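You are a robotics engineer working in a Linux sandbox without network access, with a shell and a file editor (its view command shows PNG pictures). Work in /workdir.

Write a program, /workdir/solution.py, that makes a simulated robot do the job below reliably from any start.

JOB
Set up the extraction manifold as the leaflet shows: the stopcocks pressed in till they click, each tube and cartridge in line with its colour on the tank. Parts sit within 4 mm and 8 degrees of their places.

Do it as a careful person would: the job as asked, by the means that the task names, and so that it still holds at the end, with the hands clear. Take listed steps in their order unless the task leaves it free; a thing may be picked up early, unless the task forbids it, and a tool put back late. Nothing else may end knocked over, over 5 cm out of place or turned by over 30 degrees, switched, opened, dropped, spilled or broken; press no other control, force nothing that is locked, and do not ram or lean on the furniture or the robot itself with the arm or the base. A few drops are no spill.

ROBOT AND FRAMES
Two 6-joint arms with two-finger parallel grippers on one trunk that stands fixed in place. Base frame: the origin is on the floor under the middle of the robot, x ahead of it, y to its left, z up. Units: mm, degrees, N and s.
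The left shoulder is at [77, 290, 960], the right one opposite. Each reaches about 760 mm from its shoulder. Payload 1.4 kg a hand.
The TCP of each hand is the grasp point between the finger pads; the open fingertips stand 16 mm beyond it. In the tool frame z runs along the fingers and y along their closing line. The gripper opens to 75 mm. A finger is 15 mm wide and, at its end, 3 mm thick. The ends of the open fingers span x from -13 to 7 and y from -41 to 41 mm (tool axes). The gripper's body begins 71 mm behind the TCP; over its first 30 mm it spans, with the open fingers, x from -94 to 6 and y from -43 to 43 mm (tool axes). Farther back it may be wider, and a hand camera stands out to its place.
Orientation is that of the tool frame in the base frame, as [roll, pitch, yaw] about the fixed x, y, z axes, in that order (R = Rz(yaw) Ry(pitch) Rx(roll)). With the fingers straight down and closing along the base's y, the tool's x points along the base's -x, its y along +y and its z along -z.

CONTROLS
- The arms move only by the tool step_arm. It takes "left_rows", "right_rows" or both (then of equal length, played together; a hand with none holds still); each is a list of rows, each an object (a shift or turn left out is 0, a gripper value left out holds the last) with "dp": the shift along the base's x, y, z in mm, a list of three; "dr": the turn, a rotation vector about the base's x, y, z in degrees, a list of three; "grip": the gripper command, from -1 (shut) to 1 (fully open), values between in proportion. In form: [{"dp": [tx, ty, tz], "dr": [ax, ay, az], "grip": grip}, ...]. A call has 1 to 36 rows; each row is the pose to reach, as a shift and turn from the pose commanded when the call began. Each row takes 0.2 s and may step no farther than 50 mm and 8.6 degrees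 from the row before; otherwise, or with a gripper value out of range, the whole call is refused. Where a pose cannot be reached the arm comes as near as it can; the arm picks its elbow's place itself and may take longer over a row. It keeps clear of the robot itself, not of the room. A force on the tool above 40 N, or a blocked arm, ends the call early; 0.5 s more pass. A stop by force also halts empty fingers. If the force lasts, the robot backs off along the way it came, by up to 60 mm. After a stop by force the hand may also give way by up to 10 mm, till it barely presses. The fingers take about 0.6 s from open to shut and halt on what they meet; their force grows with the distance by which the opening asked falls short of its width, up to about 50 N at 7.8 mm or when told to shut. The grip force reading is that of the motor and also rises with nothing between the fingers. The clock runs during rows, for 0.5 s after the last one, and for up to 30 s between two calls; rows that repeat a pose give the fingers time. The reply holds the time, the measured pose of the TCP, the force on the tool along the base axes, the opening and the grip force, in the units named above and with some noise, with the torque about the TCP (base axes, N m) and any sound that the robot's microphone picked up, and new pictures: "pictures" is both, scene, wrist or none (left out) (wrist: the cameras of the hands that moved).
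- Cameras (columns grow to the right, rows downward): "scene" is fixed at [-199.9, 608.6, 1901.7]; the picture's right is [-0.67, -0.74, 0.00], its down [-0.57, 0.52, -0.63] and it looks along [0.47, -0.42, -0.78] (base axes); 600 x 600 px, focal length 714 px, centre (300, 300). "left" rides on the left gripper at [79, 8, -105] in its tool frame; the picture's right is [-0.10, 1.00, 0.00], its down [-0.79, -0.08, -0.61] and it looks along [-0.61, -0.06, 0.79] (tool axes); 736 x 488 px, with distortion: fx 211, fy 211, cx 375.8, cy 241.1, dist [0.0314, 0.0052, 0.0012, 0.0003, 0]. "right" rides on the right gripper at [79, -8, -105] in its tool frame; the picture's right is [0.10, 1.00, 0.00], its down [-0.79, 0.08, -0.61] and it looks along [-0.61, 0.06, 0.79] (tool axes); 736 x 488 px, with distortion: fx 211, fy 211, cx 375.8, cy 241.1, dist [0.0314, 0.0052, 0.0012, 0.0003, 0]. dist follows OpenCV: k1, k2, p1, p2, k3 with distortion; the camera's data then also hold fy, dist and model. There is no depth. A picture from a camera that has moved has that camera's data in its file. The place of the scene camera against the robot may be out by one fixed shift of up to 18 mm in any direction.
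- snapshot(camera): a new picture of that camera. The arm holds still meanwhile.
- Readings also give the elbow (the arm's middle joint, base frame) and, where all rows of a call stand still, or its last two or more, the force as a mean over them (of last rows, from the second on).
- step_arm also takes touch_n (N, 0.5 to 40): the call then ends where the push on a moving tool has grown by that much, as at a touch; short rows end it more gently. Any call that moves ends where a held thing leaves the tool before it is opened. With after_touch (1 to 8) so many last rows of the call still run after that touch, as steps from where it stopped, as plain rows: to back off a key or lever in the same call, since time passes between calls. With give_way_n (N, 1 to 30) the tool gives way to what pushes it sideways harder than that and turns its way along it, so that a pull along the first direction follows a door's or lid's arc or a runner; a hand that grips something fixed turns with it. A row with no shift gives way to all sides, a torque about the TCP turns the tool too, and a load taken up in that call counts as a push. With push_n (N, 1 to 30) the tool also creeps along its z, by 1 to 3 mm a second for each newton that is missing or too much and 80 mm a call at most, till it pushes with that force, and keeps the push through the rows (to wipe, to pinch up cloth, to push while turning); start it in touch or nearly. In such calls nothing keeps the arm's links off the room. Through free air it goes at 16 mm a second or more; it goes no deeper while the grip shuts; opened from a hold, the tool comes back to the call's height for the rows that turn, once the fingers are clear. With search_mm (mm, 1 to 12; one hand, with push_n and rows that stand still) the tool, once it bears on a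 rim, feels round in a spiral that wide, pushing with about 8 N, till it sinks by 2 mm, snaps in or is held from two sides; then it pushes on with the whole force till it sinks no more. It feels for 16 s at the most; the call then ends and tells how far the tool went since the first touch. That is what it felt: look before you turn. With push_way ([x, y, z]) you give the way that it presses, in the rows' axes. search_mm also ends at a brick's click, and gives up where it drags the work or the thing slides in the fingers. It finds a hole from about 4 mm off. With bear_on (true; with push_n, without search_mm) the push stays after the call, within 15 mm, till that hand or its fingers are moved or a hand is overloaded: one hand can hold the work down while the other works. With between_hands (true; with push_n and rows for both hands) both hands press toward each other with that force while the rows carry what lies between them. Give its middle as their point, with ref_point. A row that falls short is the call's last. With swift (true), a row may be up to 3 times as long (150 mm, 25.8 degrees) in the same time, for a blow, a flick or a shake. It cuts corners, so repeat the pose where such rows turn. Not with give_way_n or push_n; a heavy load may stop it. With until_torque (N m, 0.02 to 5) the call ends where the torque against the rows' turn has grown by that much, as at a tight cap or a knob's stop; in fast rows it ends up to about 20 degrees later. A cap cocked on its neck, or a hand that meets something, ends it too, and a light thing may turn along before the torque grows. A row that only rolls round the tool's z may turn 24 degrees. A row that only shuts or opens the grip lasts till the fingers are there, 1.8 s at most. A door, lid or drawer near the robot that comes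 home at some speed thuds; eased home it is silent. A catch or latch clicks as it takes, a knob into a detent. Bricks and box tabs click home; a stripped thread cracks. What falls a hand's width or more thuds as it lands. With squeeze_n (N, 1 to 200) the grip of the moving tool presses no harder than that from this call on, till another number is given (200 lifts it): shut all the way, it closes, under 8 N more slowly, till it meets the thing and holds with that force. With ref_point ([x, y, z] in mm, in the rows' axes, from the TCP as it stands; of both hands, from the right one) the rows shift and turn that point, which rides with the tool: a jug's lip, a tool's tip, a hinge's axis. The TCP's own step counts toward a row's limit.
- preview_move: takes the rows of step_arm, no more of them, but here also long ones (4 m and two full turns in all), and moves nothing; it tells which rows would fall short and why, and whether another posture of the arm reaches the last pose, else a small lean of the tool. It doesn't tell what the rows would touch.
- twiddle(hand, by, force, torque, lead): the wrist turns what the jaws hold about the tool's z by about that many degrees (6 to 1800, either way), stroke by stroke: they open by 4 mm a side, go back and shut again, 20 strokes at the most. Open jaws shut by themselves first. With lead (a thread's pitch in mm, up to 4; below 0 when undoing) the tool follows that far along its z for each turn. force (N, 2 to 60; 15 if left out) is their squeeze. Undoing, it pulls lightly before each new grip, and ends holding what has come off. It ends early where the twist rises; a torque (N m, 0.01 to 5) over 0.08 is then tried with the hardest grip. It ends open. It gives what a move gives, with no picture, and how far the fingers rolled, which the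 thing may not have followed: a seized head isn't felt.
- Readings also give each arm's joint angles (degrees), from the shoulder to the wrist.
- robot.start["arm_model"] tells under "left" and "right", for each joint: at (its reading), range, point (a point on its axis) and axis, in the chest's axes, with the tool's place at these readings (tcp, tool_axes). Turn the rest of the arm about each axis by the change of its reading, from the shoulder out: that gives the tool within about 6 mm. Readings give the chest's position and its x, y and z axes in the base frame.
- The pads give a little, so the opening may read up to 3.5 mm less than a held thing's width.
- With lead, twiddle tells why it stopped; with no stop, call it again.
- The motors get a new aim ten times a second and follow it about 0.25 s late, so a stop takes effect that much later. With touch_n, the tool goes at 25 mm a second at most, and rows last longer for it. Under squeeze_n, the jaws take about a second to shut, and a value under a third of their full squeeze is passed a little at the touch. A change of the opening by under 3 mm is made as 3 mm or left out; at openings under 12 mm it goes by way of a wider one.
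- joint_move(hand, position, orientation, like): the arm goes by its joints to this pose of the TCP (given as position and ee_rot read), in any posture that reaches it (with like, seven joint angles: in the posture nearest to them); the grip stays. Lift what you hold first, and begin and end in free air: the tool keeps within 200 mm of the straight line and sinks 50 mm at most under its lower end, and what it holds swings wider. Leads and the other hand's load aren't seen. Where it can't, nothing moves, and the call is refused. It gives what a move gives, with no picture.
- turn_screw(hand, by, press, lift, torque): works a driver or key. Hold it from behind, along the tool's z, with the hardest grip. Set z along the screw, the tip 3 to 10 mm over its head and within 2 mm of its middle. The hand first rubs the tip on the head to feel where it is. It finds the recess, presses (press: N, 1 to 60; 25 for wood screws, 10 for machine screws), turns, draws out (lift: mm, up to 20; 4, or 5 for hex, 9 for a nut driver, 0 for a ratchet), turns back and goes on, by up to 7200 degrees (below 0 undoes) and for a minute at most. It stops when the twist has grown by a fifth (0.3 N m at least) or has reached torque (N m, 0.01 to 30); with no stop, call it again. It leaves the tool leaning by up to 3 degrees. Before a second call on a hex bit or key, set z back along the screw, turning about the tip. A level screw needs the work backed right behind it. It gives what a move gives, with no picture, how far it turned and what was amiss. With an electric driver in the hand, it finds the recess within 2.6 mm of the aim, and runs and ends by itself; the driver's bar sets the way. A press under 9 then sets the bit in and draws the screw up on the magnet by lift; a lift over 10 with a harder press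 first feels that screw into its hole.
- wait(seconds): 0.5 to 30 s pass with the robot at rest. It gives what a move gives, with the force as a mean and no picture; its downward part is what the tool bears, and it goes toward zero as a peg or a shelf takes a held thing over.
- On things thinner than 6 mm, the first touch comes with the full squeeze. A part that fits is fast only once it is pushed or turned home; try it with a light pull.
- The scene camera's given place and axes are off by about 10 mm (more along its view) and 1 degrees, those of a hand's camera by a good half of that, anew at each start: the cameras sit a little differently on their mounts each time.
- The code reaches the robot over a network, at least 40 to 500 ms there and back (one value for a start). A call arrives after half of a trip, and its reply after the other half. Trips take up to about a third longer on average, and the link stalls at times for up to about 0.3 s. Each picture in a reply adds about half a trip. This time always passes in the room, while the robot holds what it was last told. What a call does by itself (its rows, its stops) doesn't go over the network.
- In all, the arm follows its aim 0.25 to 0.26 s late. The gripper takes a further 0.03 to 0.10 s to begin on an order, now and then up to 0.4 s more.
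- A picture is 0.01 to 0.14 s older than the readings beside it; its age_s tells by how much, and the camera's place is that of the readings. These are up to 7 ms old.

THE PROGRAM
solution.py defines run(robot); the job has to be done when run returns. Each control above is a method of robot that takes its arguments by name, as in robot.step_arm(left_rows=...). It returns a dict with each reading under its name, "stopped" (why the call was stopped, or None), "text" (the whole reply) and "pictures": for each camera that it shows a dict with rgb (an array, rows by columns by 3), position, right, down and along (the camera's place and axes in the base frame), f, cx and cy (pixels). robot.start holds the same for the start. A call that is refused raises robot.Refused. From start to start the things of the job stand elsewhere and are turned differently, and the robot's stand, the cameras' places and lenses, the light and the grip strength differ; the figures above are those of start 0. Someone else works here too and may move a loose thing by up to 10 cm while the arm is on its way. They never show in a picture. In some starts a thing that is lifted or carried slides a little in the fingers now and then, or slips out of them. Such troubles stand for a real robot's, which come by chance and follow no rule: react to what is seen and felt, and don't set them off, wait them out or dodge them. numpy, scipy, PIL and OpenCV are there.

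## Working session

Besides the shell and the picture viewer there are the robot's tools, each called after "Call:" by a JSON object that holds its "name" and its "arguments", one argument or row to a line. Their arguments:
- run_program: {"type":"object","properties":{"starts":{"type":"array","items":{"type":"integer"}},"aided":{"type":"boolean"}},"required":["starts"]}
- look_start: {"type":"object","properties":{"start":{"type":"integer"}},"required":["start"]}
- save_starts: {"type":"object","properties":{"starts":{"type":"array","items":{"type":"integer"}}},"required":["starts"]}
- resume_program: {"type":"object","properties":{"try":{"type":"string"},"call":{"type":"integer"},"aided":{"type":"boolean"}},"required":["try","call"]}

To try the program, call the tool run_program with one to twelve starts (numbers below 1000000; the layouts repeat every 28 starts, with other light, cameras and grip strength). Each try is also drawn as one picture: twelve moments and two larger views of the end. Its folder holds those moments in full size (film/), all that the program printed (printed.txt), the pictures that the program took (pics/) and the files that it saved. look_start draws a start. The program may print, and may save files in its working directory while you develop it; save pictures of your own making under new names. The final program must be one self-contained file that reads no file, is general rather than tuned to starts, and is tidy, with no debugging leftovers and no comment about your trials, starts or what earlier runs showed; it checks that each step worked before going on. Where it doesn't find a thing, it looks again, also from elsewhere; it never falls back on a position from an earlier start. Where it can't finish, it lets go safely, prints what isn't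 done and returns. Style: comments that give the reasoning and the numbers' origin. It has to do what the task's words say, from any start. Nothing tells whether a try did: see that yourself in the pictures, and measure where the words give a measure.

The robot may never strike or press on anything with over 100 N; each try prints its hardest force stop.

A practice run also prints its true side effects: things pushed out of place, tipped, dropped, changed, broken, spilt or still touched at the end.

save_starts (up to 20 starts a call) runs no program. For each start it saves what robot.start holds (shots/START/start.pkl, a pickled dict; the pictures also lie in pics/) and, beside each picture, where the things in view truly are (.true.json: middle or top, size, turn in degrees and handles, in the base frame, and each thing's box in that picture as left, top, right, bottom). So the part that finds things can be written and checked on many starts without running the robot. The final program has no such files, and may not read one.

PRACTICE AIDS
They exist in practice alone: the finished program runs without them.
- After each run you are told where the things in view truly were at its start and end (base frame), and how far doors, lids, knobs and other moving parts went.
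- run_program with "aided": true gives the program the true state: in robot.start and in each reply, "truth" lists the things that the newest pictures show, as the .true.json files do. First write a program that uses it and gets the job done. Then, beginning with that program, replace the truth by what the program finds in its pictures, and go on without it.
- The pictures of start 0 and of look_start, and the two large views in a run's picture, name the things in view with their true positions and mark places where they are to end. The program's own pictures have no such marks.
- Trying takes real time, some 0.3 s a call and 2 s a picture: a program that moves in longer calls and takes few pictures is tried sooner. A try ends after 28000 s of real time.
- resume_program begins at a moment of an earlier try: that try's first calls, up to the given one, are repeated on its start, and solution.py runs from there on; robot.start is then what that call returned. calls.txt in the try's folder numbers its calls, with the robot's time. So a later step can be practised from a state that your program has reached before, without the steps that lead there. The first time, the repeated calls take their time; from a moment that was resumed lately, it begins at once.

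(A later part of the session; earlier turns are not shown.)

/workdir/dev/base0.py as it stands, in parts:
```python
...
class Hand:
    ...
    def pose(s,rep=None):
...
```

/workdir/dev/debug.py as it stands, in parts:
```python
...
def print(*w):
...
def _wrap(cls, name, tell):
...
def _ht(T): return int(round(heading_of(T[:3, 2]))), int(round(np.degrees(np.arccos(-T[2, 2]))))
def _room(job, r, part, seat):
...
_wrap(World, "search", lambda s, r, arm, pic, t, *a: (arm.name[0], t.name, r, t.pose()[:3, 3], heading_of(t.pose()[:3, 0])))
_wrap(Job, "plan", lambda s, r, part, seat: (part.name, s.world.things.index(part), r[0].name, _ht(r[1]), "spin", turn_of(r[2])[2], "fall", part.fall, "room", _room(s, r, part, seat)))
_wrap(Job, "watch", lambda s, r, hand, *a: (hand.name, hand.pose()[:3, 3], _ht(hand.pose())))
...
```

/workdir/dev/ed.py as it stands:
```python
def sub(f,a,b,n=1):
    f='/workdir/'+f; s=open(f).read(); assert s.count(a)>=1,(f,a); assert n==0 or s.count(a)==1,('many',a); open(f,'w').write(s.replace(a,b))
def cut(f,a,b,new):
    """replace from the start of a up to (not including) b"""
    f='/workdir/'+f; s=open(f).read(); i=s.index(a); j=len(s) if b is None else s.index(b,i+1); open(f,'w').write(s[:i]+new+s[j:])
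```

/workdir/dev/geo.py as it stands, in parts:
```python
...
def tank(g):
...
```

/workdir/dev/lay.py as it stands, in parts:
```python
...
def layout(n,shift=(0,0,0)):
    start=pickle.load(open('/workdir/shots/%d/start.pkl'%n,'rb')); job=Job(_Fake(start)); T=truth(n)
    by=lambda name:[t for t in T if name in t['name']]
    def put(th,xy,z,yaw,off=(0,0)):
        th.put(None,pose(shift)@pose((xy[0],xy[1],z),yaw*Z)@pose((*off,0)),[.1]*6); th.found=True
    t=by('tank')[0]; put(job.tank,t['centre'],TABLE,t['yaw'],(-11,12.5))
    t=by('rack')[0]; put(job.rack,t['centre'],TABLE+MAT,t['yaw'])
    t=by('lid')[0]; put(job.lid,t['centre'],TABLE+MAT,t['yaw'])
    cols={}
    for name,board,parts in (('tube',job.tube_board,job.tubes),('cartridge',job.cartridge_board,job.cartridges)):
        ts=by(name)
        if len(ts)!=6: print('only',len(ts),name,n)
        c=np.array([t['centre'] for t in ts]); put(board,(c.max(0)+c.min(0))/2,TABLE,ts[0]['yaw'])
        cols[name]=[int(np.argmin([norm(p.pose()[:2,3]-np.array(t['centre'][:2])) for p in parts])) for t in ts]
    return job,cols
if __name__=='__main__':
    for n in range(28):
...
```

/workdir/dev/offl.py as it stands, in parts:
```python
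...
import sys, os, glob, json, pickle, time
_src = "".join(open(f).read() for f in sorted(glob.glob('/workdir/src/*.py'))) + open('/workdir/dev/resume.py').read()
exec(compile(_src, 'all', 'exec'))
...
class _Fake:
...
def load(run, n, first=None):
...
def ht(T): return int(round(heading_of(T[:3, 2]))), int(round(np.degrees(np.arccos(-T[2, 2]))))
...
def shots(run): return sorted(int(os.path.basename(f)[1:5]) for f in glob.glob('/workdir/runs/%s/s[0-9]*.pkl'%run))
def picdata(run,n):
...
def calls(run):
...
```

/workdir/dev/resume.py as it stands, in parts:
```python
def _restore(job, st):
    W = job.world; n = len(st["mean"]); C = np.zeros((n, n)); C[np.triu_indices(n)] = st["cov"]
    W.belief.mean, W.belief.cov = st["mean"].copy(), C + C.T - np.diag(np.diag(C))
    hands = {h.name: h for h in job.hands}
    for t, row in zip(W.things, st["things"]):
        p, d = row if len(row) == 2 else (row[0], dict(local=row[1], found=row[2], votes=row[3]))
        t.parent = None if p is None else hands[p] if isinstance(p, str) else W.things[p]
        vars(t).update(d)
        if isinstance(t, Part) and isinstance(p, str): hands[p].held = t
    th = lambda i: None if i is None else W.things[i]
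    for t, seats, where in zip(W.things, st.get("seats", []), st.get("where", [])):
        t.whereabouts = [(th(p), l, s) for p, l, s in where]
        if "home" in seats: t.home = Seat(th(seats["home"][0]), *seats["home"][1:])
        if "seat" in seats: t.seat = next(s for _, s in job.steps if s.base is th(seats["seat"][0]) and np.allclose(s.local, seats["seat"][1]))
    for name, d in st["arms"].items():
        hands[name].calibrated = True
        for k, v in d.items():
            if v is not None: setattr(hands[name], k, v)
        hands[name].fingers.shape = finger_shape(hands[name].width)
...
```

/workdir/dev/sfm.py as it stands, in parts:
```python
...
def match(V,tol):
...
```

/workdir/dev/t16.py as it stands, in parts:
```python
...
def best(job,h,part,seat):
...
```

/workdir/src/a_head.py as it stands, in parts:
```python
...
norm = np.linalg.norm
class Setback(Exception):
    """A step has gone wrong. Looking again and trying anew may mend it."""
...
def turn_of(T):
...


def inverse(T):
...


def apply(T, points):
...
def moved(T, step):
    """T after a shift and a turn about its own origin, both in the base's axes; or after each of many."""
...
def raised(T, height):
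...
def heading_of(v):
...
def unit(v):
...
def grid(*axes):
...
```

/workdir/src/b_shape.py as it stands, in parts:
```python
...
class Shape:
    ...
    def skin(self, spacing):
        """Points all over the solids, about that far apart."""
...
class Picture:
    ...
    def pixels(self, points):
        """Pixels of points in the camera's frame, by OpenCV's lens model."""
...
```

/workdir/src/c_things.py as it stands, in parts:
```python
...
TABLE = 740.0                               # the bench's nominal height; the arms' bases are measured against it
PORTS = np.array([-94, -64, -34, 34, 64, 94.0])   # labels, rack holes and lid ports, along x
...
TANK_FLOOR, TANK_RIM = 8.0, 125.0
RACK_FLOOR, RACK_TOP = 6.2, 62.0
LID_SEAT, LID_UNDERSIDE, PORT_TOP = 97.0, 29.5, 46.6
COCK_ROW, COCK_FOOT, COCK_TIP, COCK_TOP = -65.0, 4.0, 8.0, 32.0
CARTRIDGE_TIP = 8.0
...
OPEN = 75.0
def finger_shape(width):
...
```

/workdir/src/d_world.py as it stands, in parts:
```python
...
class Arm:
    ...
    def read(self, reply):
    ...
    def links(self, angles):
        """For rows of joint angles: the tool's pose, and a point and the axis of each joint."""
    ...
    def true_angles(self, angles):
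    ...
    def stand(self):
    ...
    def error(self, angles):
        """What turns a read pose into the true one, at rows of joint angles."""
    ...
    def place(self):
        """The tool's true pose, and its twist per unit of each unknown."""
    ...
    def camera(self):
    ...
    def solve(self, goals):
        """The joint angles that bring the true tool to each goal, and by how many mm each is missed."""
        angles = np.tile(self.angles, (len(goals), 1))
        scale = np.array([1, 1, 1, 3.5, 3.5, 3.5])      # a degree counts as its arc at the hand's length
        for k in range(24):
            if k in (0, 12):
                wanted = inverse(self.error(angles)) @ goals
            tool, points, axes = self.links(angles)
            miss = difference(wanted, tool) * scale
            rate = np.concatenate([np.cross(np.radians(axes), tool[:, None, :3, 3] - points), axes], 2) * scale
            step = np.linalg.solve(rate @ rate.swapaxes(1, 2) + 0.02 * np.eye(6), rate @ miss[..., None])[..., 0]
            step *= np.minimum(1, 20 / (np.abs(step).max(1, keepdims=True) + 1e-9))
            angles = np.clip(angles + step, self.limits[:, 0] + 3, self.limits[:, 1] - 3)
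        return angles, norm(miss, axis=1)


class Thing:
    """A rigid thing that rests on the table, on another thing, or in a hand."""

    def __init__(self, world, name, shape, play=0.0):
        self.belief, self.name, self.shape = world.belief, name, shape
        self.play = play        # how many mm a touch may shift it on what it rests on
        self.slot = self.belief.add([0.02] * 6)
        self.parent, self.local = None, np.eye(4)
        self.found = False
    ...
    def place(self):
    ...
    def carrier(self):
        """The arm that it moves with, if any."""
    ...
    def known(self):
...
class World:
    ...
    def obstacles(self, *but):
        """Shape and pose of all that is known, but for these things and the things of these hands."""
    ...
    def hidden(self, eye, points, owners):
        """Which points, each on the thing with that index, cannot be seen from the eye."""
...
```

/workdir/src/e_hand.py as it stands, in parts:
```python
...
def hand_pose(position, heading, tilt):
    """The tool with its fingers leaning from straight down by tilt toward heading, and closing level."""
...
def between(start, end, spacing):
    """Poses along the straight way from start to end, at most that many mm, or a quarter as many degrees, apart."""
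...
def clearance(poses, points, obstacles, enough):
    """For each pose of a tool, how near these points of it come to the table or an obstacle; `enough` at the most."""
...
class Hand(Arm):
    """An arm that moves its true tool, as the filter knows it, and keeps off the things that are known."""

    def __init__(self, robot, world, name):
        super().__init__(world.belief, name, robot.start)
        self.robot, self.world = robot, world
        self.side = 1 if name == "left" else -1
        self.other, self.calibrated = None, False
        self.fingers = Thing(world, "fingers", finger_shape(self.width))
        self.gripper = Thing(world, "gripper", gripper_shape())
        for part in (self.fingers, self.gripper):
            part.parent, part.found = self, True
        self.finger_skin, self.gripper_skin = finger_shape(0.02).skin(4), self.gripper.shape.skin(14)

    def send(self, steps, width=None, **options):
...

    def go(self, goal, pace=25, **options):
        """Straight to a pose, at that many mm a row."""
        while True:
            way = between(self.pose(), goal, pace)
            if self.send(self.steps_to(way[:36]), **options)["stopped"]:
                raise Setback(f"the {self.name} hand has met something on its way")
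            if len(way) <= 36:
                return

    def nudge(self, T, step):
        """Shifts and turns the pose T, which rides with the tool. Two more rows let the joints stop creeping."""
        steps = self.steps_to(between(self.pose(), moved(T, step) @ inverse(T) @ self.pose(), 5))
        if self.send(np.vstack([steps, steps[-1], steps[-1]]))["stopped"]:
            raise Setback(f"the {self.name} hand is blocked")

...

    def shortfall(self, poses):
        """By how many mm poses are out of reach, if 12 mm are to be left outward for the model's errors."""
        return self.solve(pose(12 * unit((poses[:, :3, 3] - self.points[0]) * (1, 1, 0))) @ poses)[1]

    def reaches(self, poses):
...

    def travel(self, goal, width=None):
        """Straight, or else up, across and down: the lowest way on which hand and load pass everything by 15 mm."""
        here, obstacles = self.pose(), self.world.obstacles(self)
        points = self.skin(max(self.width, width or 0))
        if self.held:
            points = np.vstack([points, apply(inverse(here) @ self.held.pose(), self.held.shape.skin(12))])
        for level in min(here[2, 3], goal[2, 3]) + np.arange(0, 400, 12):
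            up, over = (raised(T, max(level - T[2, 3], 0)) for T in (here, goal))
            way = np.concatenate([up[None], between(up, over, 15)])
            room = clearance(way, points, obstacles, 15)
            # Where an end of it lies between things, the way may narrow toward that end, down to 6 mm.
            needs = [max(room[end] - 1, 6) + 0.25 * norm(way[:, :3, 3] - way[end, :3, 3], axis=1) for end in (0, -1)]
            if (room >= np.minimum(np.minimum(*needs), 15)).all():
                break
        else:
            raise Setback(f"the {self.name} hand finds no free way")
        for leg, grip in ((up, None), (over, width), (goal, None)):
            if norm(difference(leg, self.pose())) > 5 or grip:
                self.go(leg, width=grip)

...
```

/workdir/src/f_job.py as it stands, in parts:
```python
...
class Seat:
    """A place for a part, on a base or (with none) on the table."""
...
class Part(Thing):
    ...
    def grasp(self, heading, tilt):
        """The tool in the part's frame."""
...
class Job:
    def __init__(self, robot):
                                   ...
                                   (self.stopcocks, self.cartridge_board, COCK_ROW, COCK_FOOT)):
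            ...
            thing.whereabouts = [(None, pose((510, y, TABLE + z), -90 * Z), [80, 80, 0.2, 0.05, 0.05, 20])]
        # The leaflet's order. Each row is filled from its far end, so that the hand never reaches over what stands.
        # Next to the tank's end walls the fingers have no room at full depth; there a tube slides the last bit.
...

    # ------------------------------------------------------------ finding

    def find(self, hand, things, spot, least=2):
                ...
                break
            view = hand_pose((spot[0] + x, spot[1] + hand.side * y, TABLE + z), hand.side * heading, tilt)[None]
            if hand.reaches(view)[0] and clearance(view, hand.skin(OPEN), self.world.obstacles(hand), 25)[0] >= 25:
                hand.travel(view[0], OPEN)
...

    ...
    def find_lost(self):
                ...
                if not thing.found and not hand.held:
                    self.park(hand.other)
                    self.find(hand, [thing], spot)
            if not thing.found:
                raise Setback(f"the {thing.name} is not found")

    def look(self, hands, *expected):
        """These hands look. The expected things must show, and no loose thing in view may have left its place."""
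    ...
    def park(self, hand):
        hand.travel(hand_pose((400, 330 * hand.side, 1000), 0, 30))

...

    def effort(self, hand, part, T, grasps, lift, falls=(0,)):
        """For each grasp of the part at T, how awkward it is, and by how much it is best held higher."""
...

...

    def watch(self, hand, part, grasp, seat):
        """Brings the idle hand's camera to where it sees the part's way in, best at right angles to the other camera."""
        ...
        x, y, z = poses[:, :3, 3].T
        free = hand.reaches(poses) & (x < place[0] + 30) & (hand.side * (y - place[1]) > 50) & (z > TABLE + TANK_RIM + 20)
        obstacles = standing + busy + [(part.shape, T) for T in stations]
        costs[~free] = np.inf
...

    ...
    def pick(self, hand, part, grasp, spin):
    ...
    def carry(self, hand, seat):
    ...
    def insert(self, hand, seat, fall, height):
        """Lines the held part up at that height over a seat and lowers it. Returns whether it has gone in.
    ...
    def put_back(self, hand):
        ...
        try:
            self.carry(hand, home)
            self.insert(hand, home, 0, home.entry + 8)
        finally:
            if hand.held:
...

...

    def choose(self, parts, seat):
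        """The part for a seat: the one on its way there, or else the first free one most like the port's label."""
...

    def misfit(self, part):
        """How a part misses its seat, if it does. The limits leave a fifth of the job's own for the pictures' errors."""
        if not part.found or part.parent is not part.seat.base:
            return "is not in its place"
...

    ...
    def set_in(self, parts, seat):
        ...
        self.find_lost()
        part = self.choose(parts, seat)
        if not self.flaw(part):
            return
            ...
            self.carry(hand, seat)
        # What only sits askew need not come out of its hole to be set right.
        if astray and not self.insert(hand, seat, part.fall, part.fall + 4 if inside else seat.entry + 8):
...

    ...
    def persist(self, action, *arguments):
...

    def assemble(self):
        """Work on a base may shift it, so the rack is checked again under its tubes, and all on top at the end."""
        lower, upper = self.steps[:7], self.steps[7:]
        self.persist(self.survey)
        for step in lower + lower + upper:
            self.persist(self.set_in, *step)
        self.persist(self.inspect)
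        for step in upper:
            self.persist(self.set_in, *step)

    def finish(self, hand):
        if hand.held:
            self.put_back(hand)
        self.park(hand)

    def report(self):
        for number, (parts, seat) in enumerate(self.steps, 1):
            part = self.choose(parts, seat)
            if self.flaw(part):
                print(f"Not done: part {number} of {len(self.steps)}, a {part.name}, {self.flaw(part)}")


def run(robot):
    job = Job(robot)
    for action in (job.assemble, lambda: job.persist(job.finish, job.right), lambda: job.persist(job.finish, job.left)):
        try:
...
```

```bash
cd /workdir/dev; export OMP_NUM_THREADS=1 OPENBLAS_NUM_THREADS=1; cat > t17.py <<'E'
from offl import *
from offl import _Fake
import re
def segd(P,a,b):
    t=np.clip((P-a)@(b-a)/((b-a)@(b-a)+1e-9),0,1); return norm(P-a-t[:,None]*(b-a),axis=1)
for run in sys.argv[1:]:
    start,cs=calls(run); job=Job(_Fake(start)); marks={}
    for l in open('/workdir/runs/%s/log.txt'%run):
        m=re.match(r'(\d+) \* (\w+ \w+)',l)
        if m: marks.setdefault(int(m[1]),m[2])
    ks=sorted(marks); last=-9; out=[]; S=shots(run)
    for n,(name,k,rep) in enumerate(cs,1):
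        if 'pictures' in k: continue
        if n%40==1 or n<3 or 1:
            s=max([x for x in S if x<=n] or [S[0]])
            if s!=last: st=pickle.load(open('/workdir/runs/%s/s%04d.pkl'%(run,s),'rb')); job.world.belief.mean=st['mean'].copy(); last=s
        for h in job.hands: h.read(rep)
        L,R=job.hands; TL,TR=L.pose(),R.pose()
        hh=clearance(TL[None],L.skin(L.width),[(R.gripper.shape,TR),(finger_shape(R.width),TR)],100)[0]
        ha=999
        for a,b in((L,R),(R,L)):
            P=apply(b.stand(),b.links(b.true_angles(b.angles[None]))[1][0]); sk=apply(a.pose(),a.skin(a.width))
            ha=min(ha,min(segd(sk,P[i],P[i+1]).min() for i in range(1,4)))
        if hh<15 or ha<55: out.append('%d%s:%.0f/%.0f(%s)'%(n,'l' if 'left_rows' in k else 'r',hh,ha,marks[min([x for x in ks if x>=n] or [ks[-1]])]))
    print(run,len(out),*out[:14])
E
python t17.py 012_start12 012_start14 014_start20 014_start25 014_start26
cat > t18.py <<'E'
from lay import *
job,cols=layout(6); part=job.rack; seat=job.steps[0][1]; h=job.right
H,TI=np.arange(90,181,10.),np.arange(30,71,5.)
for height,depth in ((100,3),(103,3),(103,7)):
    part.height,part.depth=height,depth
    g=part.grasp(*grid(TI,H).T[::-1]); ob=job.world.obstacles(part,*job.hands)
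    print(height,depth); print(np.c_[TI,clearance(seat.pose()@g,h.skin(part.girth+6),ob,9).reshape(len(TI),-1)].round(0))
E
python t18.py
```

```text
012_start12 5 405l:14/91(watch left) 535l:6/94(watch left) 536l:6/101(watch left) 537r:5/96(pick stopcock) 799l:14/92(watch left)
012_start14 2 961l:9/73(watch left) 1036l:13/85(watch left)
014_start20 0
014_start25 2 688l:14/97(watch left) 908l:11/95(watch left)
014_start26 3 557l:13/87(watch left) 558l:3/94(watch left) 559r:5/89(pick stopcock)
100 3
[[30.  9.  9.  8.  7.  6.  6.  6.  7.  9.  9.]
 [35.  9.  8.  6.  5.  4.  4.  5.  6.  8.  9.]
 [40.  7.  6.  4.  3.  3.  3.  4.  5.  7.  9.]
 [45.  5.  4.  2.  2.  1.  2.  2.  4.  6.  9.]
 [50.  3.  1.  0. -1. -1. -1.  1.  2.  4.  8.]
 [55.  1. -1. -1. -2. -3. -2. -1.  1.  3.  6.]
 [60. -2. -3. -3. -3. -3. -3. -3. -2.  1.  5.]
 [65. -3. -3. -3. -3. -3. -3. -3. -3. -2.  1.]
 [70. -3. -3. -3. -3. -3. -3. -3. -3. -3. -2.]]
103 3
[[30.  9.  9.  9.  8.  7.  7.  8.  8.  9.  9.]
 [35.  9.  9.  7.  6.  6.  6.  6.  7.  9.  9.]
 [40.  9.  7.  5.  4.  4.  4.  5.  6.  8.  9.]
 [45.  7.  5.  4.  3.  2.  3.  3.  5.  7.  9.]
 [50.  4.  3.  2.  1.  1.  1.  2.  4.  6.  9.]
 [55.  2.  2. -0. -0. -1. -0.  0.  2.  4.  8.]
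 [60. -0. -1. -2. -3. -3. -2. -1.  0.  2.  6.]
 [65. -3. -3. -3. -3. -3. -3. -3. -2.  0.  4.]
 [70. -3. -3. -3. -3. -3. -3. -3. -3. -3. -1.]]
103 7
[[30.  9.  9.  9.  8.  8.  8.  8.  9.  9.  9.]
 [35.  9.  9.  8.  7.  6.  7.  7.  8.  9.  9.]
 [40.  9.  7.  6.  5.  5.  5.  6.  7.  9.  9.]
 [45.  7.  5.  4.  3.  3.  4.  4.  6.  7.  9.]
 [50.  5.  3.  2.  1.  1.  1.  2.  4.  7.  9.]
 [55.  2.  1. -0. -0. -0. -0.  1.  2.  5.  8.]
 [60. -0. -1. -2. -3. -3. -2. -1.  1.  3.  7.]
 [65. -3. -3. -3. -3. -3. -3. -2. -1.  1.  5.]
 [70. -2. -3. -3. -3. -3. -3. -3. -3. -2. -1.]]
```

```bash
cd /workdir; cp -r src tmp/src_013; cat > tmp/e1.py <<'E'
import sys; sys.path.insert(0,'/workdir/dev')
from ed import *
sub('src/d_world.py','''        return angles, norm(miss, axis=1)

''','''        return angles, norm(miss, axis=1)

    def slack(self, goals):
        """By how many mm the arm is short of full stretch at each goal. Minus infinity beyond a joint's range."""
        angles, miss = self.solve(goals)
        tool, points, _ = self.links(angles)
        wrists = (inverse(self.error(angles)) @ goals @ inverse(tool) @ pose(points[:, 3]))[:, :3, 3]
        slack = norm(np.diff(self.points[1:4], axis=0), axis=1).sum() - norm(wrists - points[:, 1], axis=1)
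        return np.where((miss < 1) | (slack < 3), slack, -np.inf)

''')
sub('src/e_hand.py','''    """An arm that moves its true tool, as the filter knows it, and keeps off the things that are known."""

''','''    """An arm that moves its true tool, as the filter knows it, and keeps off the things that are known."""

    # A straight elbow has to swing far for a millimetre, which jerks the hand. This much slack keeps it bent by 28 degrees.
    SLACK = 16

''')
sub('src/e_hand.py','''    def go(self, goal, pace=25, **options):
        """Straight to a pose, at that many mm a row."""
        while True:''','''    def eased(self, goal):
        """The goal, or if that would stretch the arm too far, the goal leant back about the held part's foot."""
        foot = pose((inverse(self.pose()) @ self.held.pose())[:3, 3]) if self.held else np.eye(4)
        axis = unit(np.cross(goal[:3, 3] - self.points[0], Z))
        for _ in range(3):
            lack = self.SLACK - self.slack(goal[None])[0]
            # The wrist is some 260 mm from the foot, so a degree gains 4.5 mm.
            if 0.5 < lack < np.inf:
                goal = moved(goal @ foot, np.r_[0, 0, 0, axis * lack / 4.5]) @ inverse(foot)
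        return goal

    def go(self, goal, pace=25, **options):
        """Straight to a pose, at that many mm a row."""
        goal = self.eased(goal)
        while True:''')
sub('src/e_hand.py','''between(self.pose(), moved(T, step) @ inverse(T) @ self.pose(), 5))''','''between(self.pose(), self.eased(moved(T, step) @ inverse(T) @ self.pose()), 5))''')
cut('src/e_hand.py','    def shortfall(self','    def travel(','')
sub('src/e_hand.py','''up, over = (raised(T, max(level - T[2, 3], 0)) for T in (here, goal))''','''up, over = (self.eased(raised(T, max(level - T[2, 3], 0))) for T in (here, goal))''')
f='src/f_job.py'
sub(f,'''            if hand.reaches(view)[0] and clearance(view, hand.skin(OPEN), self.world.obstacles(hand), 25)[0] >= 25:''',
'''            room = clearance(view, hand.skin(OPEN), self.world.obstacles(hand), 25)
            if hand.slack(view)[0] > hand.SLACK and room[0] >= 25:''')
sub(f,'''hand_pose((400, 330 * hand.side, 1000), 0, 30)''','''hand_pose((370, 430 * hand.side, 1000), 0, 30)''')
cut(f,'        # The leaflet\'s order. Each row','    # ------------------------------------------------------------ finding','''
''')
cut(f,'    def effort(','    def watch(','''    def effort(self, hand, part, T, grasps, lift, lean=0, falls=(0,)):
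        """For each grasp of the part at T, how awkward it is, and by how much it is best held higher.

        It has to be steered up to `lift` above T, where it may have to lean by that many degrees to be in reach."""
        poses, obstacles = T @ grasps, self.world.obstacles(part, *self.hands)
        low, high, over_rim = (hand.slack(raised(poses, height)) - hand.SLACK
                               for height in (0, lift, max(lift, TABLE + TANK_RIM + 15 - T[2, 3])))
        reached = (low > 4) & (high > -4.5 * lean) & (over_rim > -60)
        # The steering is steadier the more the elbow is bent, up to some 45 degrees or 30 mm more slack.
        strain = ((30 - high).clip(0) / 10) ** 2 + (over_rim.clip(max=0) / 12) ** 2
        costs = np.full((len(falls), len(poses)), np.inf)
        for cost, fall in zip(costs, falls):
            room = clearance(raised(poses[reached], fall), hand.skin(part.girth + 6), obstacles, 7)
            cost[reached] = np.where(room > 0, 0.3 * (7 - room) ** 2 + 0.4 * fall, np.inf)
        # Near its shoulder, pointing away from it and downward, the arm presses best.
        outward = poses[:, :3, 3] - hand.points[0]
        askew = (heading_of(poses[:, :3, 2]) - heading_of(outward) + 180) % 360 - 180
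        posture = (norm(outward, axis=1) / 250) ** 2 + (askew / 30) ** 2 + 5 * (1 + poses[:, 2, 2])
        return costs.min(0) + strain + posture, np.array(falls)[costs.argmin(0)]

    def plan(self, parts, seat):
        """Chooses one of the parts, the hand, the grasp and the fall: in reach at both ends and clear of all around.

        A round part may arrive turned by any angle, so its frame is turned to make the same grasp hold at both ends."""
        headings, tilts = np.arange(-20, 201, 10.0), np.arange(20, 76, 5.0)
        grasps = parts[0].grasp(*grid(tilts, headings).T[::-1])
        spins = headings[:, None] - headings
        plans = []
        for hand in self.hands:
            at_seat, falls = (v.reshape(len(tilts), 1, -1) for v in
                              self.effort(hand, parts[0], seat.pose(), grasps, seat.entry + 10, 6, seat.falls))
            for part in parts:
                at_pick = self.effort(hand, part, part.pose(), grasps, 45)[0].reshape(len(tilts), -1, 1)
                total = at_pick + at_seat + np.where(part.keyed & (spins != 0), np.inf, 0)
                t, p, s = np.unravel_index(total.argmin(), total.shape)
                plans.append((total.min(), part, hand, part.grasp(headings[s], tilts[t]), spins[p, s], falls[t, 0, s]))
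        cost, part, hand, grasp, spin, fall = min(plans, key=lambda plan: plan[0])
        if np.isinf(cost):
            raise Setback(f"the {part.name} or its place is out of reach")
        part.seat, part.fall = seat, fall
        return part, hand, grasp, pose(degrees=spin * Z)

''')
sub(f,'''        free = hand.reaches(poses) & (x < place[0] + 30) & (hand.side * (y - place[1]) > 50) & (z > TABLE + TANK_RIM + 20)
''','''        free = (x < place[0] + 30) & (z > TABLE + TANK_RIM + 20) & (hand.side * (y - place[1]) > 50)
        free &= hand.slack(poses) > hand.SLACK
''')
sub(f,'''            self.carry(hand, home)
            self.insert(hand, home, 0, home.entry + 8)
''','''            self.park(hand.other)
            self.carry(hand, home)
            if part.small:
                self.watch(hand.other, part, inverse(part.pose()) @ hand.pose(), home)
            self.insert(hand, home, 0, home.entry + 8)
''')
cut(f,'    def choose(','    def misfit(','''    def candidates(self, parts, seat):
        """The part that is meant for a seat, or else the free ones that are most like the port's label."""
        free = [part for part in parts if not part.seat]
        if free and seat.port is not None:
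            colour = self.tank.colour(seat.port)
            likest = max(free, key=lambda part: unit(part.votes[0])[colour])
            free = [part for part in free if part.colour() == colour] or [likest]
        return [part for part in parts if part.seat is seat] or free

''')
sub(f,'''        if not part.found or part.parent is not part.seat.base:''','''        if not part.found or not part.seat or part.parent is not part.seat.base:''')
cut(f,'        part = self.choose(parts, seat)\n        if not self.flaw','        # What only sits askew','''        parts = self.candidates(parts, seat)
        part, hand = parts[0], parts[0].carrier()
        if not self.flaw(part):
            return
        inside, astray = part.parent is seat.base, self.misfit(part) and not part.clicked
        if hand:
            grasp = inverse(part.pose()) @ hand.pose()
        else:
            part, hand, grasp, spin = self.plan(parts, seat)
        # The idle hand comes to watch as soon as the busy one is out of its way, and not while their arms would cross.
        crossing = not inside and hand.side * part.pose()[1, 3] < -100
        if inside:
            self.watch(hand.other, part, grasp, seat)
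        elif crossing:
            self.park(hand.other)
        if not hand.held:
            self.pick(hand, part, grasp, spin)
        if crossing:
            self.carry(hand, seat)
            self.watch(hand.other, part, grasp, seat)
        elif not inside:
            self.watch(hand.other, part, grasp, seat)
            self.carry(hand, seat)
''')
cut(f,'    def assemble(','    def finish(','''    def assemble(self):
        """The leaflet's steps. Each row is filled from its far end, so that the hand does not reach over what stands."""
        self.persist(self.survey)
        # Next to the tank's end walls the fingers have no room at full depth; there a tube slides the last bit.
        lower = [([self.rack], Seat(self.tank, pose(TANK_FLOOR * Z), TANK_RIM - TANK_FLOOR))]
        lower += [(self.tubes, Seat(self.rack, pose((x, 0, RACK_FLOOR)), RACK_TOP - RACK_FLOOR, port, (0, 6, 12)))
                  for port, x in enumerate(PORTS)][::-1]
        upper = [([self.lid], Seat(self.tank, pose(LID_SEAT * Z), LID_UNDERSIDE))]
        upper += [(self.stopcocks, Seat(self.lid, pose((x, 0, PORT_TOP - COCK_TIP)), COCK_TIP)) for x in PORTS]
        # Work on a base may shift it, so the rack is checked again under its tubes, and all on top at the end.
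        for step in lower + lower + upper:
            self.persist(self.set_in, *step)
        for port, stopcock in enumerate(sorted(self.stopcocks, key=lambda part: part.seat.local[0, 3])):
            upper.append((self.cartridges, Seat(stopcock, pose((COCK_TOP - CARTRIDGE_TIP) * Z), CARTRIDGE_TIP, port)))
            self.persist(self.set_in, *upper[-1])
        self.persist(self.inspect)
        for step in upper:
            self.persist(self.set_in, *step)

''')
cut(f,'    def report(','\n\ndef run(','''    def report(self):
        for parts in ([self.rack], self.tubes, [self.lid], self.stopcocks, self.cartridges):
            flaws = [flaw for flaw in map(self.flaw, parts) if flaw]
            for flaw in dict.fromkeys(flaws):
                print(f"Not done: {parts[0].name} {flaw} ({flaws.count(flaw)} of {len(parts)})")
''')
sub('dev/debug.py','''_wrap(Job, "plan", lambda s, r, part, seat: (part.name, s.world.things.index(part), r[0].name, _ht(r[1]), "spin", turn_of(r[2])[2], "fall", part.fall, "room", _room(s, r, part, seat)))''',
'''_wrap(Job, "plan", lambda s, r, parts, seat: (r[0].name, s.world.things.index(r[0]), r[1].name, _ht(r[2]), "spin", turn_of(r[3])[2], "fall", r[0].fall, "room", _room(s, r[1:], r[0], seat), "slack", r[1].slack(np.array([r[0].pose() @ r[3] @ r[2], raised(seat.pose() @ r[2], seat.entry + 10)]))))''')
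E
python tmp/e1.py; cat > dev/t19.py <<'E'
from lay import *
def sim(n,shift=(0,0,0),show=True):
    job,cols=layout(n,shift); out=[]
    for name,parts in (('tube',job.tubes),('cartridge',job.cartridges)):
        for k,i in enumerate(cols[name]): parts[i].votes[0,k//2]=1
    for k in range(6): job.tank.votes[k,k//2]=1
    job.survey=job.inspect=lambda:None
    def set_in(parts,seat):
        parts=job.candidates(parts,seat)
        if not job.flaw(parts[0]): return
        part,h,g,spin=job.plan(parts,seat)
        ob=job.world.obstacles(part,*job.hands); P=np.array([part.pose()@spin@g,raised(seat.pose()@g,part.fall)])
        room=clearance(P,h.skin(part.girth+6),ob,7).min(); top=TABLE+TANK_RIM+15
        s=h.slack(np.array([raised(P[0],45),raised(seat.pose()@g,seat.entry+10),raised(P[0],max(0,top-part.pose()[2,3])),raised(seat.pose()@g,max(0,top-seat.pose()[2,3]))]))
        out.append('%s%s%s%d,%d r%.0f s%.0f%s%s'%(part.name[0],(job.world.things.index(part)-9)%6 if part.small else '',h.name[0].upper(),*ht(g),room,s[:2].min(),'/%.0f'%s[2:].min() if s[2:].min()<min(16,s[:2].min()-5) else '',' f%d'%part.fall if part.fall else ''))
        part.put(seat.base,seat.local,[.1]*6); part.clicked=True
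    job.set_in=set_in
    try: job.assemble()
    except Setback as e: out.append('FAIL')
    print('%2d'%n,' | '.join(out[i] for i in (0,1,2,6,8,9,10,13,14,15,16) if i<len(out)),out[-1] if len(out)<20 else '',flush=True)
if __name__=='__main__':
    for n in map(int,sys.argv[1:]): t=time.time(); sim(n)
    print('%.0fs'%(time.time()-t))
E
cd dev; export OMP_NUM_THREADS=1 OPENBLAS_NUM_THREADS=1; (python t19.py $(seq 0 13) > ../tmp/a.txt &  python t19.py $(seq 14 27) > ../tmp/b.txt; wait); cat ../tmp/a.txt ../tmp/b.txt
```

```text
Still running in the background as job /tmp/bash_jobs.1000/32bfd753469d (pid 2532).
```

```bash
cat /workdir/tmp/a.txt /workdir/tmp/b.txt
```

```text
 0 rR100,45 r4 s22 | t5L0,60 r7 s44 f6 | t2L40,40 r5 s43 f6 | t1L10,25 r4 s37/9 f12 | s0L50,35 r6 s49 | s1R120,50 r7 s43 | s2R100,50 r7 s48 | s5R100,35 r6 s41 | c2R120,60 r7 s44 | c5R150,60 r6 s38 | c3R150,60 r6 s48 
 1 rR100,45 r4 s22 | t2L0,60 r7 s30/10 f6 | t5L70,40 r6 s43 f6 | t4L100,45 r2 s116 f6 | s0L50,30 r6 s41 | s1R120,50 r7 s42 | s2R100,50 r7 s43 | s5R100,35 r6 s55 | c2R130,60 r7 s43 | c5R150,60 r6 s49 | c3R150,55 r6 s43 
 2 rR110,50 r0 s13 | t5L30,45 r2 s41 f6 | t2L90,40 r6 s38/13 | t1L100,45 r2 s113 f6 | s0L60,30 r6 s43 | s1L70,40 r6 s39 | s2R110,55 r5 s31 | s5R100,40 r6 s43 | c5R140,70 r7 s37 | c2R150,70 r6 s49 | c3R150,65 r6 s49 
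 3 rR150,50 r1 s33 | t5L30,45 r2 s45 f6 | t2L90,40 r6 s45 | t1L100,45 r2 s116 f6 | s0L60,30 r6 s53 | s1L70,40 r6 s50 | s2R110,55 r5 s46 | s5R100,35 r6 s44 | c5R140,70 r7 s54 | c2R150,65 r6 s52 | c3R150,60 r6 s52 
 4 rR100,40 r6 s38 | t5L0,55 r6 s42 | t2L30,40 r5 s45 f6 | t1L0,30 r5 s49/12 f12 | s0R110,45 r6 s42 | s1R100,45 r6 s51 | s2R100,40 r6 s47 | s5R90,30 r6 s52 | c2R120,50 r7 s42 | c5R150,55 r6 s56 | c0R150,50 r6 s47 
 5 rR90,45 r5 s36 | t5L0,55 r6 s49 | t2L30,40 r5 s50 f6 | t1L0,25 r6 s53 f12 | s0L50,30 r6 s43 | s2R110,45 r6 s45 | s3R100,45 r6 s53 | s5R90,35 r6 s54 | c5R120,55 r7 s50 | c2R150,55 r6 s38 | c3R150,55 r6 s46 
 6 rR110,50 r0 s16 | t5L30,50 r2 s45 f6 | t2L90,45 r4 s45 | t1L100,45 r2 s99 f6 | s0L50,35 r6 s43 | s1L70,50 r6 s42 | s2R110,55 r5 s34 | s5R100,40 r6 s46 | c2R140,70 r7 s40 | c5R150,70 r6 s52 | c3R150,65 r6 s52 
 7 rR100,50 r1 s27 | t5L0,60 r7 s34/15 f6 | t2L70,40 r6 s40/16 f6 | t1L100,45 r2 s116 f6 | s0L50,35 r6 s47 | s1R120,55 r7 s47 | s2R100,55 r7 s49 | s5R90,40 r6 s47 | c2R130,65 r7 s47 | c5R150,65 r6 s45 | c3R150,60 r6 s40 
 8 rR100,50 r1 s29 | t5L0,60 r7 s41 f6 | t2L70,40 r6 s47 f6 | t1L20,25 r2 s39/11 f12 | s0L60,30 r6 s44 | s2R120,55 r7 s48 | s3R110,50 r5 s41 | s1R120,40 r6 s59 | c5R130,65 r7 s48 | c2R150,65 r6 s48 | c3R150,60 r6 s43 
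 9 rR160,50 r2 s37 | t5L80,45 r2 s80 f6 | t2L80,35 r6 s45 | t1L100,45 r2 s102 f6 | s0L60,35 r6 s41 | s1R130,60 r5 s44 | s2R110,60 r5 s39 | s5R120,30 r6 s43 | c2R150,70 r7 s44 | c5R160,65 r7 s47 | c3R160,60 r7 s51 
10 rR100,45 r4 s18 | t5L0,60 r7 s41 f6 | t2L80,40 r4 s40/16 | t1L100,45 r2 s112 f6 | s0L50,45 r6 s53 | s1R110,55 r7 s51 | s2R100,50 r7 s40 | s5R100,35 r6 s47 | c2R130,60 r7 s39 | c5R150,60 r6 s41 | c3R150,60 r6 s55 
11 rR140,45 r2 s29 | t5L20,40 r3 s34/9 f6 | t2L80,35 r6 s54 | t1L100,45 r2 s136 f6 | s0L50,30 r6 s41 | s1R120,55 r7 s40 | s2R110,55 r5 s51 | s5R110,30 r6 s42 | c2R140,65 r7 s44 | c5R150,60 r6 s44 | c3R150,55 r6 s44 
12 rR110,50 r0 s17 | t5L30,45 r2 s41 f6 | t2L80,40 r4 s43 | t1L100,45 r2 s114 f6 | s0L60,30 r6 s45 | s1L70,40 r6 s39 | s2R110,55 r5 s37 | s5R100,40 r6 s45 | c5R130,70 r7 s42 | c2R150,70 r6 s51 | c3R150,65 r6 s50 
14 rR140,45 r2 s26 | t5L80,45 r2 s92 f6 | t2L80,35 r6 s58 | t1L100,45 r2 s103 f6 | s0L60,35 r6 s47 | s1L70,50 r6 s50 | s2R160,50 r6 s40 | s5R110,30 r6 s42 | c2R150,70 r7 s49 | c5R160,65 r7 s53 | c3R150,55 r6 s41 
15 rR100,50 r1 s24 | t5L30,50 r2 s41 f6 | t2L80,45 r5 s44 f6 | t1L100,45 r2 s97 f6 | s0L50,35 r6 s47 | s1R120,55 r7 s43 | s2R100,55 r7 s42 | s5R100,35 r6 s40 | c2R130,65 r7 s43 | c5R150,65 r6 s51 | c3R150,60 r6 s48 
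16 rR90,50 r3 s30 | t2L0,55 r6 s39 | t5L40,40 r5 s40/16 f6 | t1L0,20 r5 s36/8 f6 | s0L40,35 r6 s50 | s1R110,50 r7 s39 | s2R100,50 r7 s47 | s5R80,45 r6 s52 | c2R120,60 r7 s45 | c5R150,70 r6 s52 | c3R150,65 r6 s40 
17 rR150,50 r1 s27 | t5L30,45 r2 s47 f6 | t2L70,35 r5 s39/14 | t1L100,45 r2 s118 f6 | s0L60,40 r6 s52 | s1L70,50 r6 s50 | s2R110,55 r5 s38 | s5R110,35 r6 s44 | c5R140,70 r7 s47 | c2R150,65 r6 s46 | c3R150,60 r6 s46 
18 rR110,50 r0 s32 | t5L30,50 r2 s43 f6 | t2L80,45 r5 s47 f6 | t1L100,45 r2 s98 f6 | s0L60,35 r6 s60 | s1R120,55 r7 s40 | s2R110,55 r5 s52 | s5R110,35 r6 s44 | c5R130,65 r7 s40 | c2R150,65 r6 s50 | c3R150,60 r6 s47 
19 rR100,45 r4 s27 | t2L0,55 r6 s34/12 | t5L80,35 r6 s44 | t1L90,20 r1 s44/14 f6 | s0L50,35 r6 s54 | s1R120,50 r7 s46 | s2R100,50 r7 s44 | s5R100,30 r6 s50 | c2R140,60 r7 s48 | c5R150,55 r6 s42 | c3R150,50 r6 s38 
20 rR170,55 r3 s40 | t2L80,45 r2 s75 f6 | t5L90,40 r6 s58 | t1L100,45 r2 s81 f6 | s0L70,40 r6 s42 | s1L70,40 r6 s40 | s2L70,50 r6 s40 | s5R120,35 r6 s52 | c2L100,65 r7 s46 | c5R160,70 r7 s52 | c3R160,60 r7 s40 
21 rR100,40 r6 s39 | t2L0,55 r6 s44 | t5L30,40 r5 s44 f6 | t1L0,30 r5 s60 f12 | s0R110,45 r6 s46 | s1R110,40 r6 s40 | s2R100,40 r6 s49 | s5R90,30 r6 s48 | c2R120,50 r7 s45 | c5R150,55 r6 s53 | c3R150,50 r6 s42 
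22 rR120,45 r2 s28 | t5L0,55 r6 s36/14 | t2L80,35 r6 s43 | t1L100,45 r2 s112 f6 | s0L50,35 r6 s42 | s1R120,55 r7 s51 | s2R110,50 r5 s43 | s5R100,35 r6 s52 | c5R130,65 r7 s51 | c2R150,60 r6 s44 | c3R150,55 r6 s40 
23 rR100,45 r4 s36 | t5L0,55 r6 s47 | t2L30,40 r5 s50 f6 | t1L0,30 r5 s45/9 f12 | s0L50,40 r6 s52 | s1R110,50 r7 s56 | s2R100,45 r6 s44 | s5R90,35 r6 s46 | c2R120,55 r7 s41 | c5R150,60 r6 s48 | c3R150,55 r6 s38 
24 rR120,45 r2 s36 | t5L0,55 r6 s33/11 | t2L80,35 r6 s59 | t1L100,45 r2 s124 f6 | s0L60,40 r6 s49 | s1R120,55 r7 s51 | s2R110,50 r5 s44 | s5R100,30 r6 s47 | c2R140,60 r7 s37 | c5R160,60 r7 s47 | c3R150,55 r6 s55 
25 rR100,50 r1 s34 | t5L0,55 r6 s42 | t2L80,35 r6 s41/15 | t1L100,45 r2 s108 f6 | s0L60,35 r6 s41 | s2R120,55 r7 s53 | s3R110,50 r5 s45 | s5R100,35 r6 s49 | c5R130,65 r7 s53 | c2R150,60 r6 s42 | c3R150,55 r6 s37 
26 rR100,45 r4 s17 | t5L0,60 r7 s35/15 f6 | t2L70,40 r6 s45 f6 | t1L100,45 r2 s119 f6 | s0L60,40 r6 s50 | s1R120,55 r7 s56 | s2R110,50 r5 s49 | s5R100,35 r6 s47 | c5R130,60 r7 s38 | c2R150,60 r6 s41 | c3R150,60 r6 s55 
```

```bash
cd /workdir/dev; export OMP_NUM_THREADS=1 OPENBLAS_NUM_THREADS=1; grep -h '\* plan cartridge' ../runs/01[124]*/log.txt | grep -o '([0-9-]*, [0-9]*)' | sed 's/.*, //' | sort | uniq -c | tr '\n' ' '; cat > t20.py <<'E'
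from offl import *
cands=[]
for run in ('014_start25','014_start26','014_start20'):
  for n in shots(run)[10::7]:
    job,arm=load(run,n); cam=arm.camera()[0]; o=arm.other
    p=apply(inverse(cam)@o.pose(),np.array([85,0,-115.])); side=abs((inverse(o.pose())@cam)[1,3])/norm(p)
    if p[2]>0 and abs(p[0])<1.3*p[2] and abs(p[1])<.9*p[2] and not job.world.hidden(cam[:3,3],apply(o.pose(),[[105,0,-100.]]),np.array([-1]))[0]: cands.append((norm(p)/side**2,run,n))
cands.sort(); ims=[]
for _,run,n in cands[:12:3]:
    job,arm=load(run,n); d=picdata(run,n); pic=Picture(d); B=inverse(arm.camera()[0])@arm.other.pose(); k=5
    c=pic.pixels(apply(B,np.array([70,0,-115.]))); im=cv2.resize((d['rgb']*1.6).clip(0,255).astype(np.uint8),None,fx=k,fy=k,interpolation=cv2.INTER_CUBIC)
    for hull,_,_ in arm.other.gripper.shape.solids[2:]:
        px=(pic.pixels(apply(B,hull.points))+.5)*k
        cv2.polylines(im,[cv2.convexHull(px.astype(np.int32))],True,(255,0,255),1)
    x,y=(c*k).astype(int); im=np.pad(im,((300,300),(300,300),(0,0)))[y:y+600,x:x+600]; ims.append(im[::-1,::-1])
Image.fromarray(np.vstack([np.hstack(ims[:2]),np.hstack(ims[2:4])])).save('../tmp/s0.png')
E
python t20.py
```

```text
      5 35)      20 40)      13 45)      12 50)      12 55)      10 60)       6 65) Traceback (most recent call last):
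  File "/workdir/dev/t20.py", line 5, in <module>
    job,arm=load(run,n); cam=arm.camera()[0]; o=arm.other
            ~~~~^^^^^^^
  File "/workdir/dev/offl.py", line 10, in load
    job = Job(_Fake(start)); st = pickle.load(open('/workdir/runs/%s/s%04d.pkl' % (run, n), 'rb')); _restore(job, st)
                                                                                                    ~~~~~~~~^^^^^^^^^
  File "all", line 1496, in _restore
AttributeError: 'Job' object has no attribute 'steps'
```

View /workdir/tmp/s0.png

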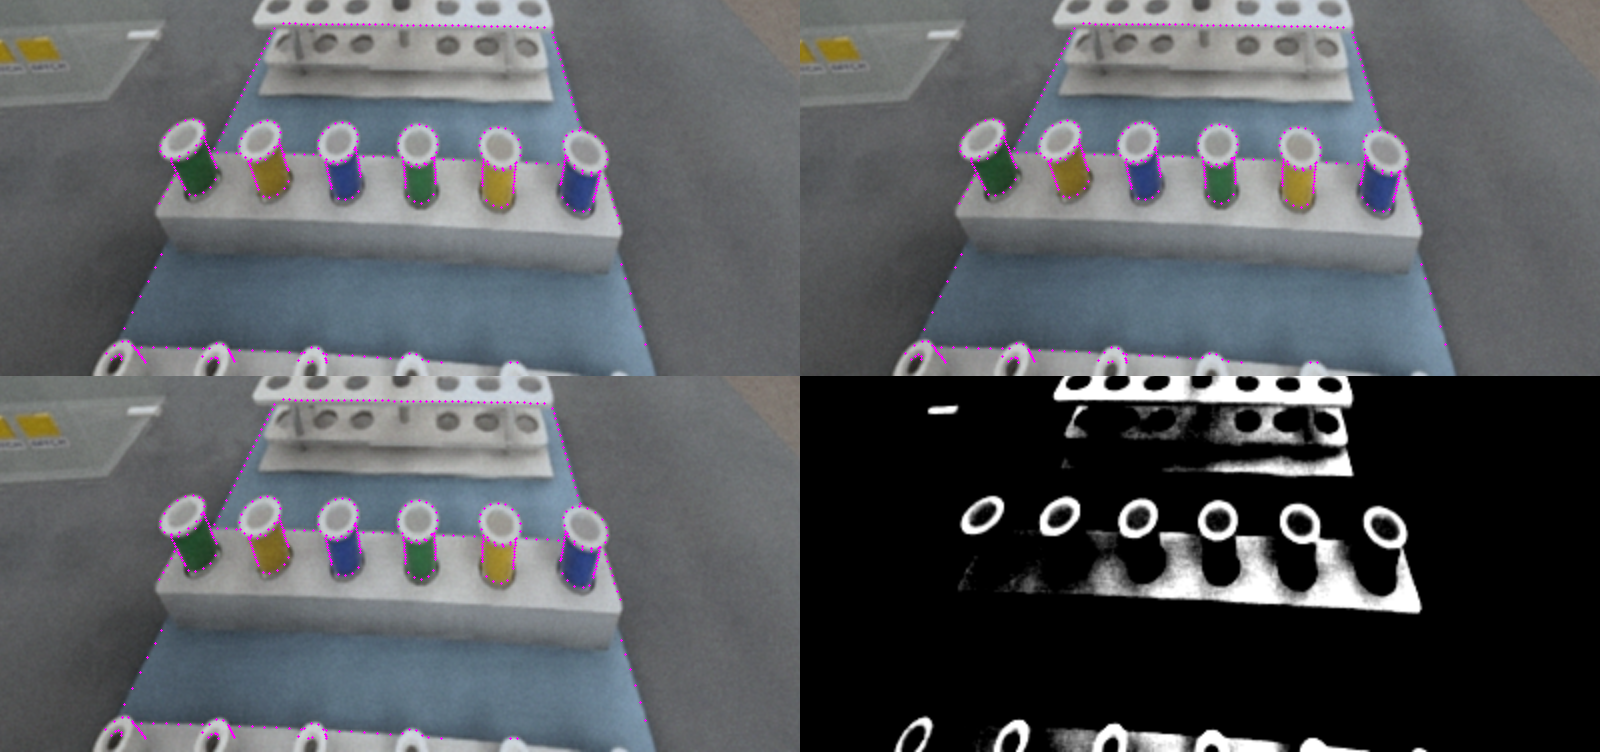

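```bash
cd /workdir/dev; export OMP_NUM_THREADS=1 OPENBLAS_NUM_THREADS=1; python - <<'E'
from ed import *
sub('dev/resume.py','''next(s for _, s in job.steps if s.base is th(seats["seat"][0]) and np.allclose(s.local, seats["seat"][1]))''','''Seat(th(seats["seat"][0]), *seats["seat"][1:])''')
E
python t20.py
```

```text
(no output)
```

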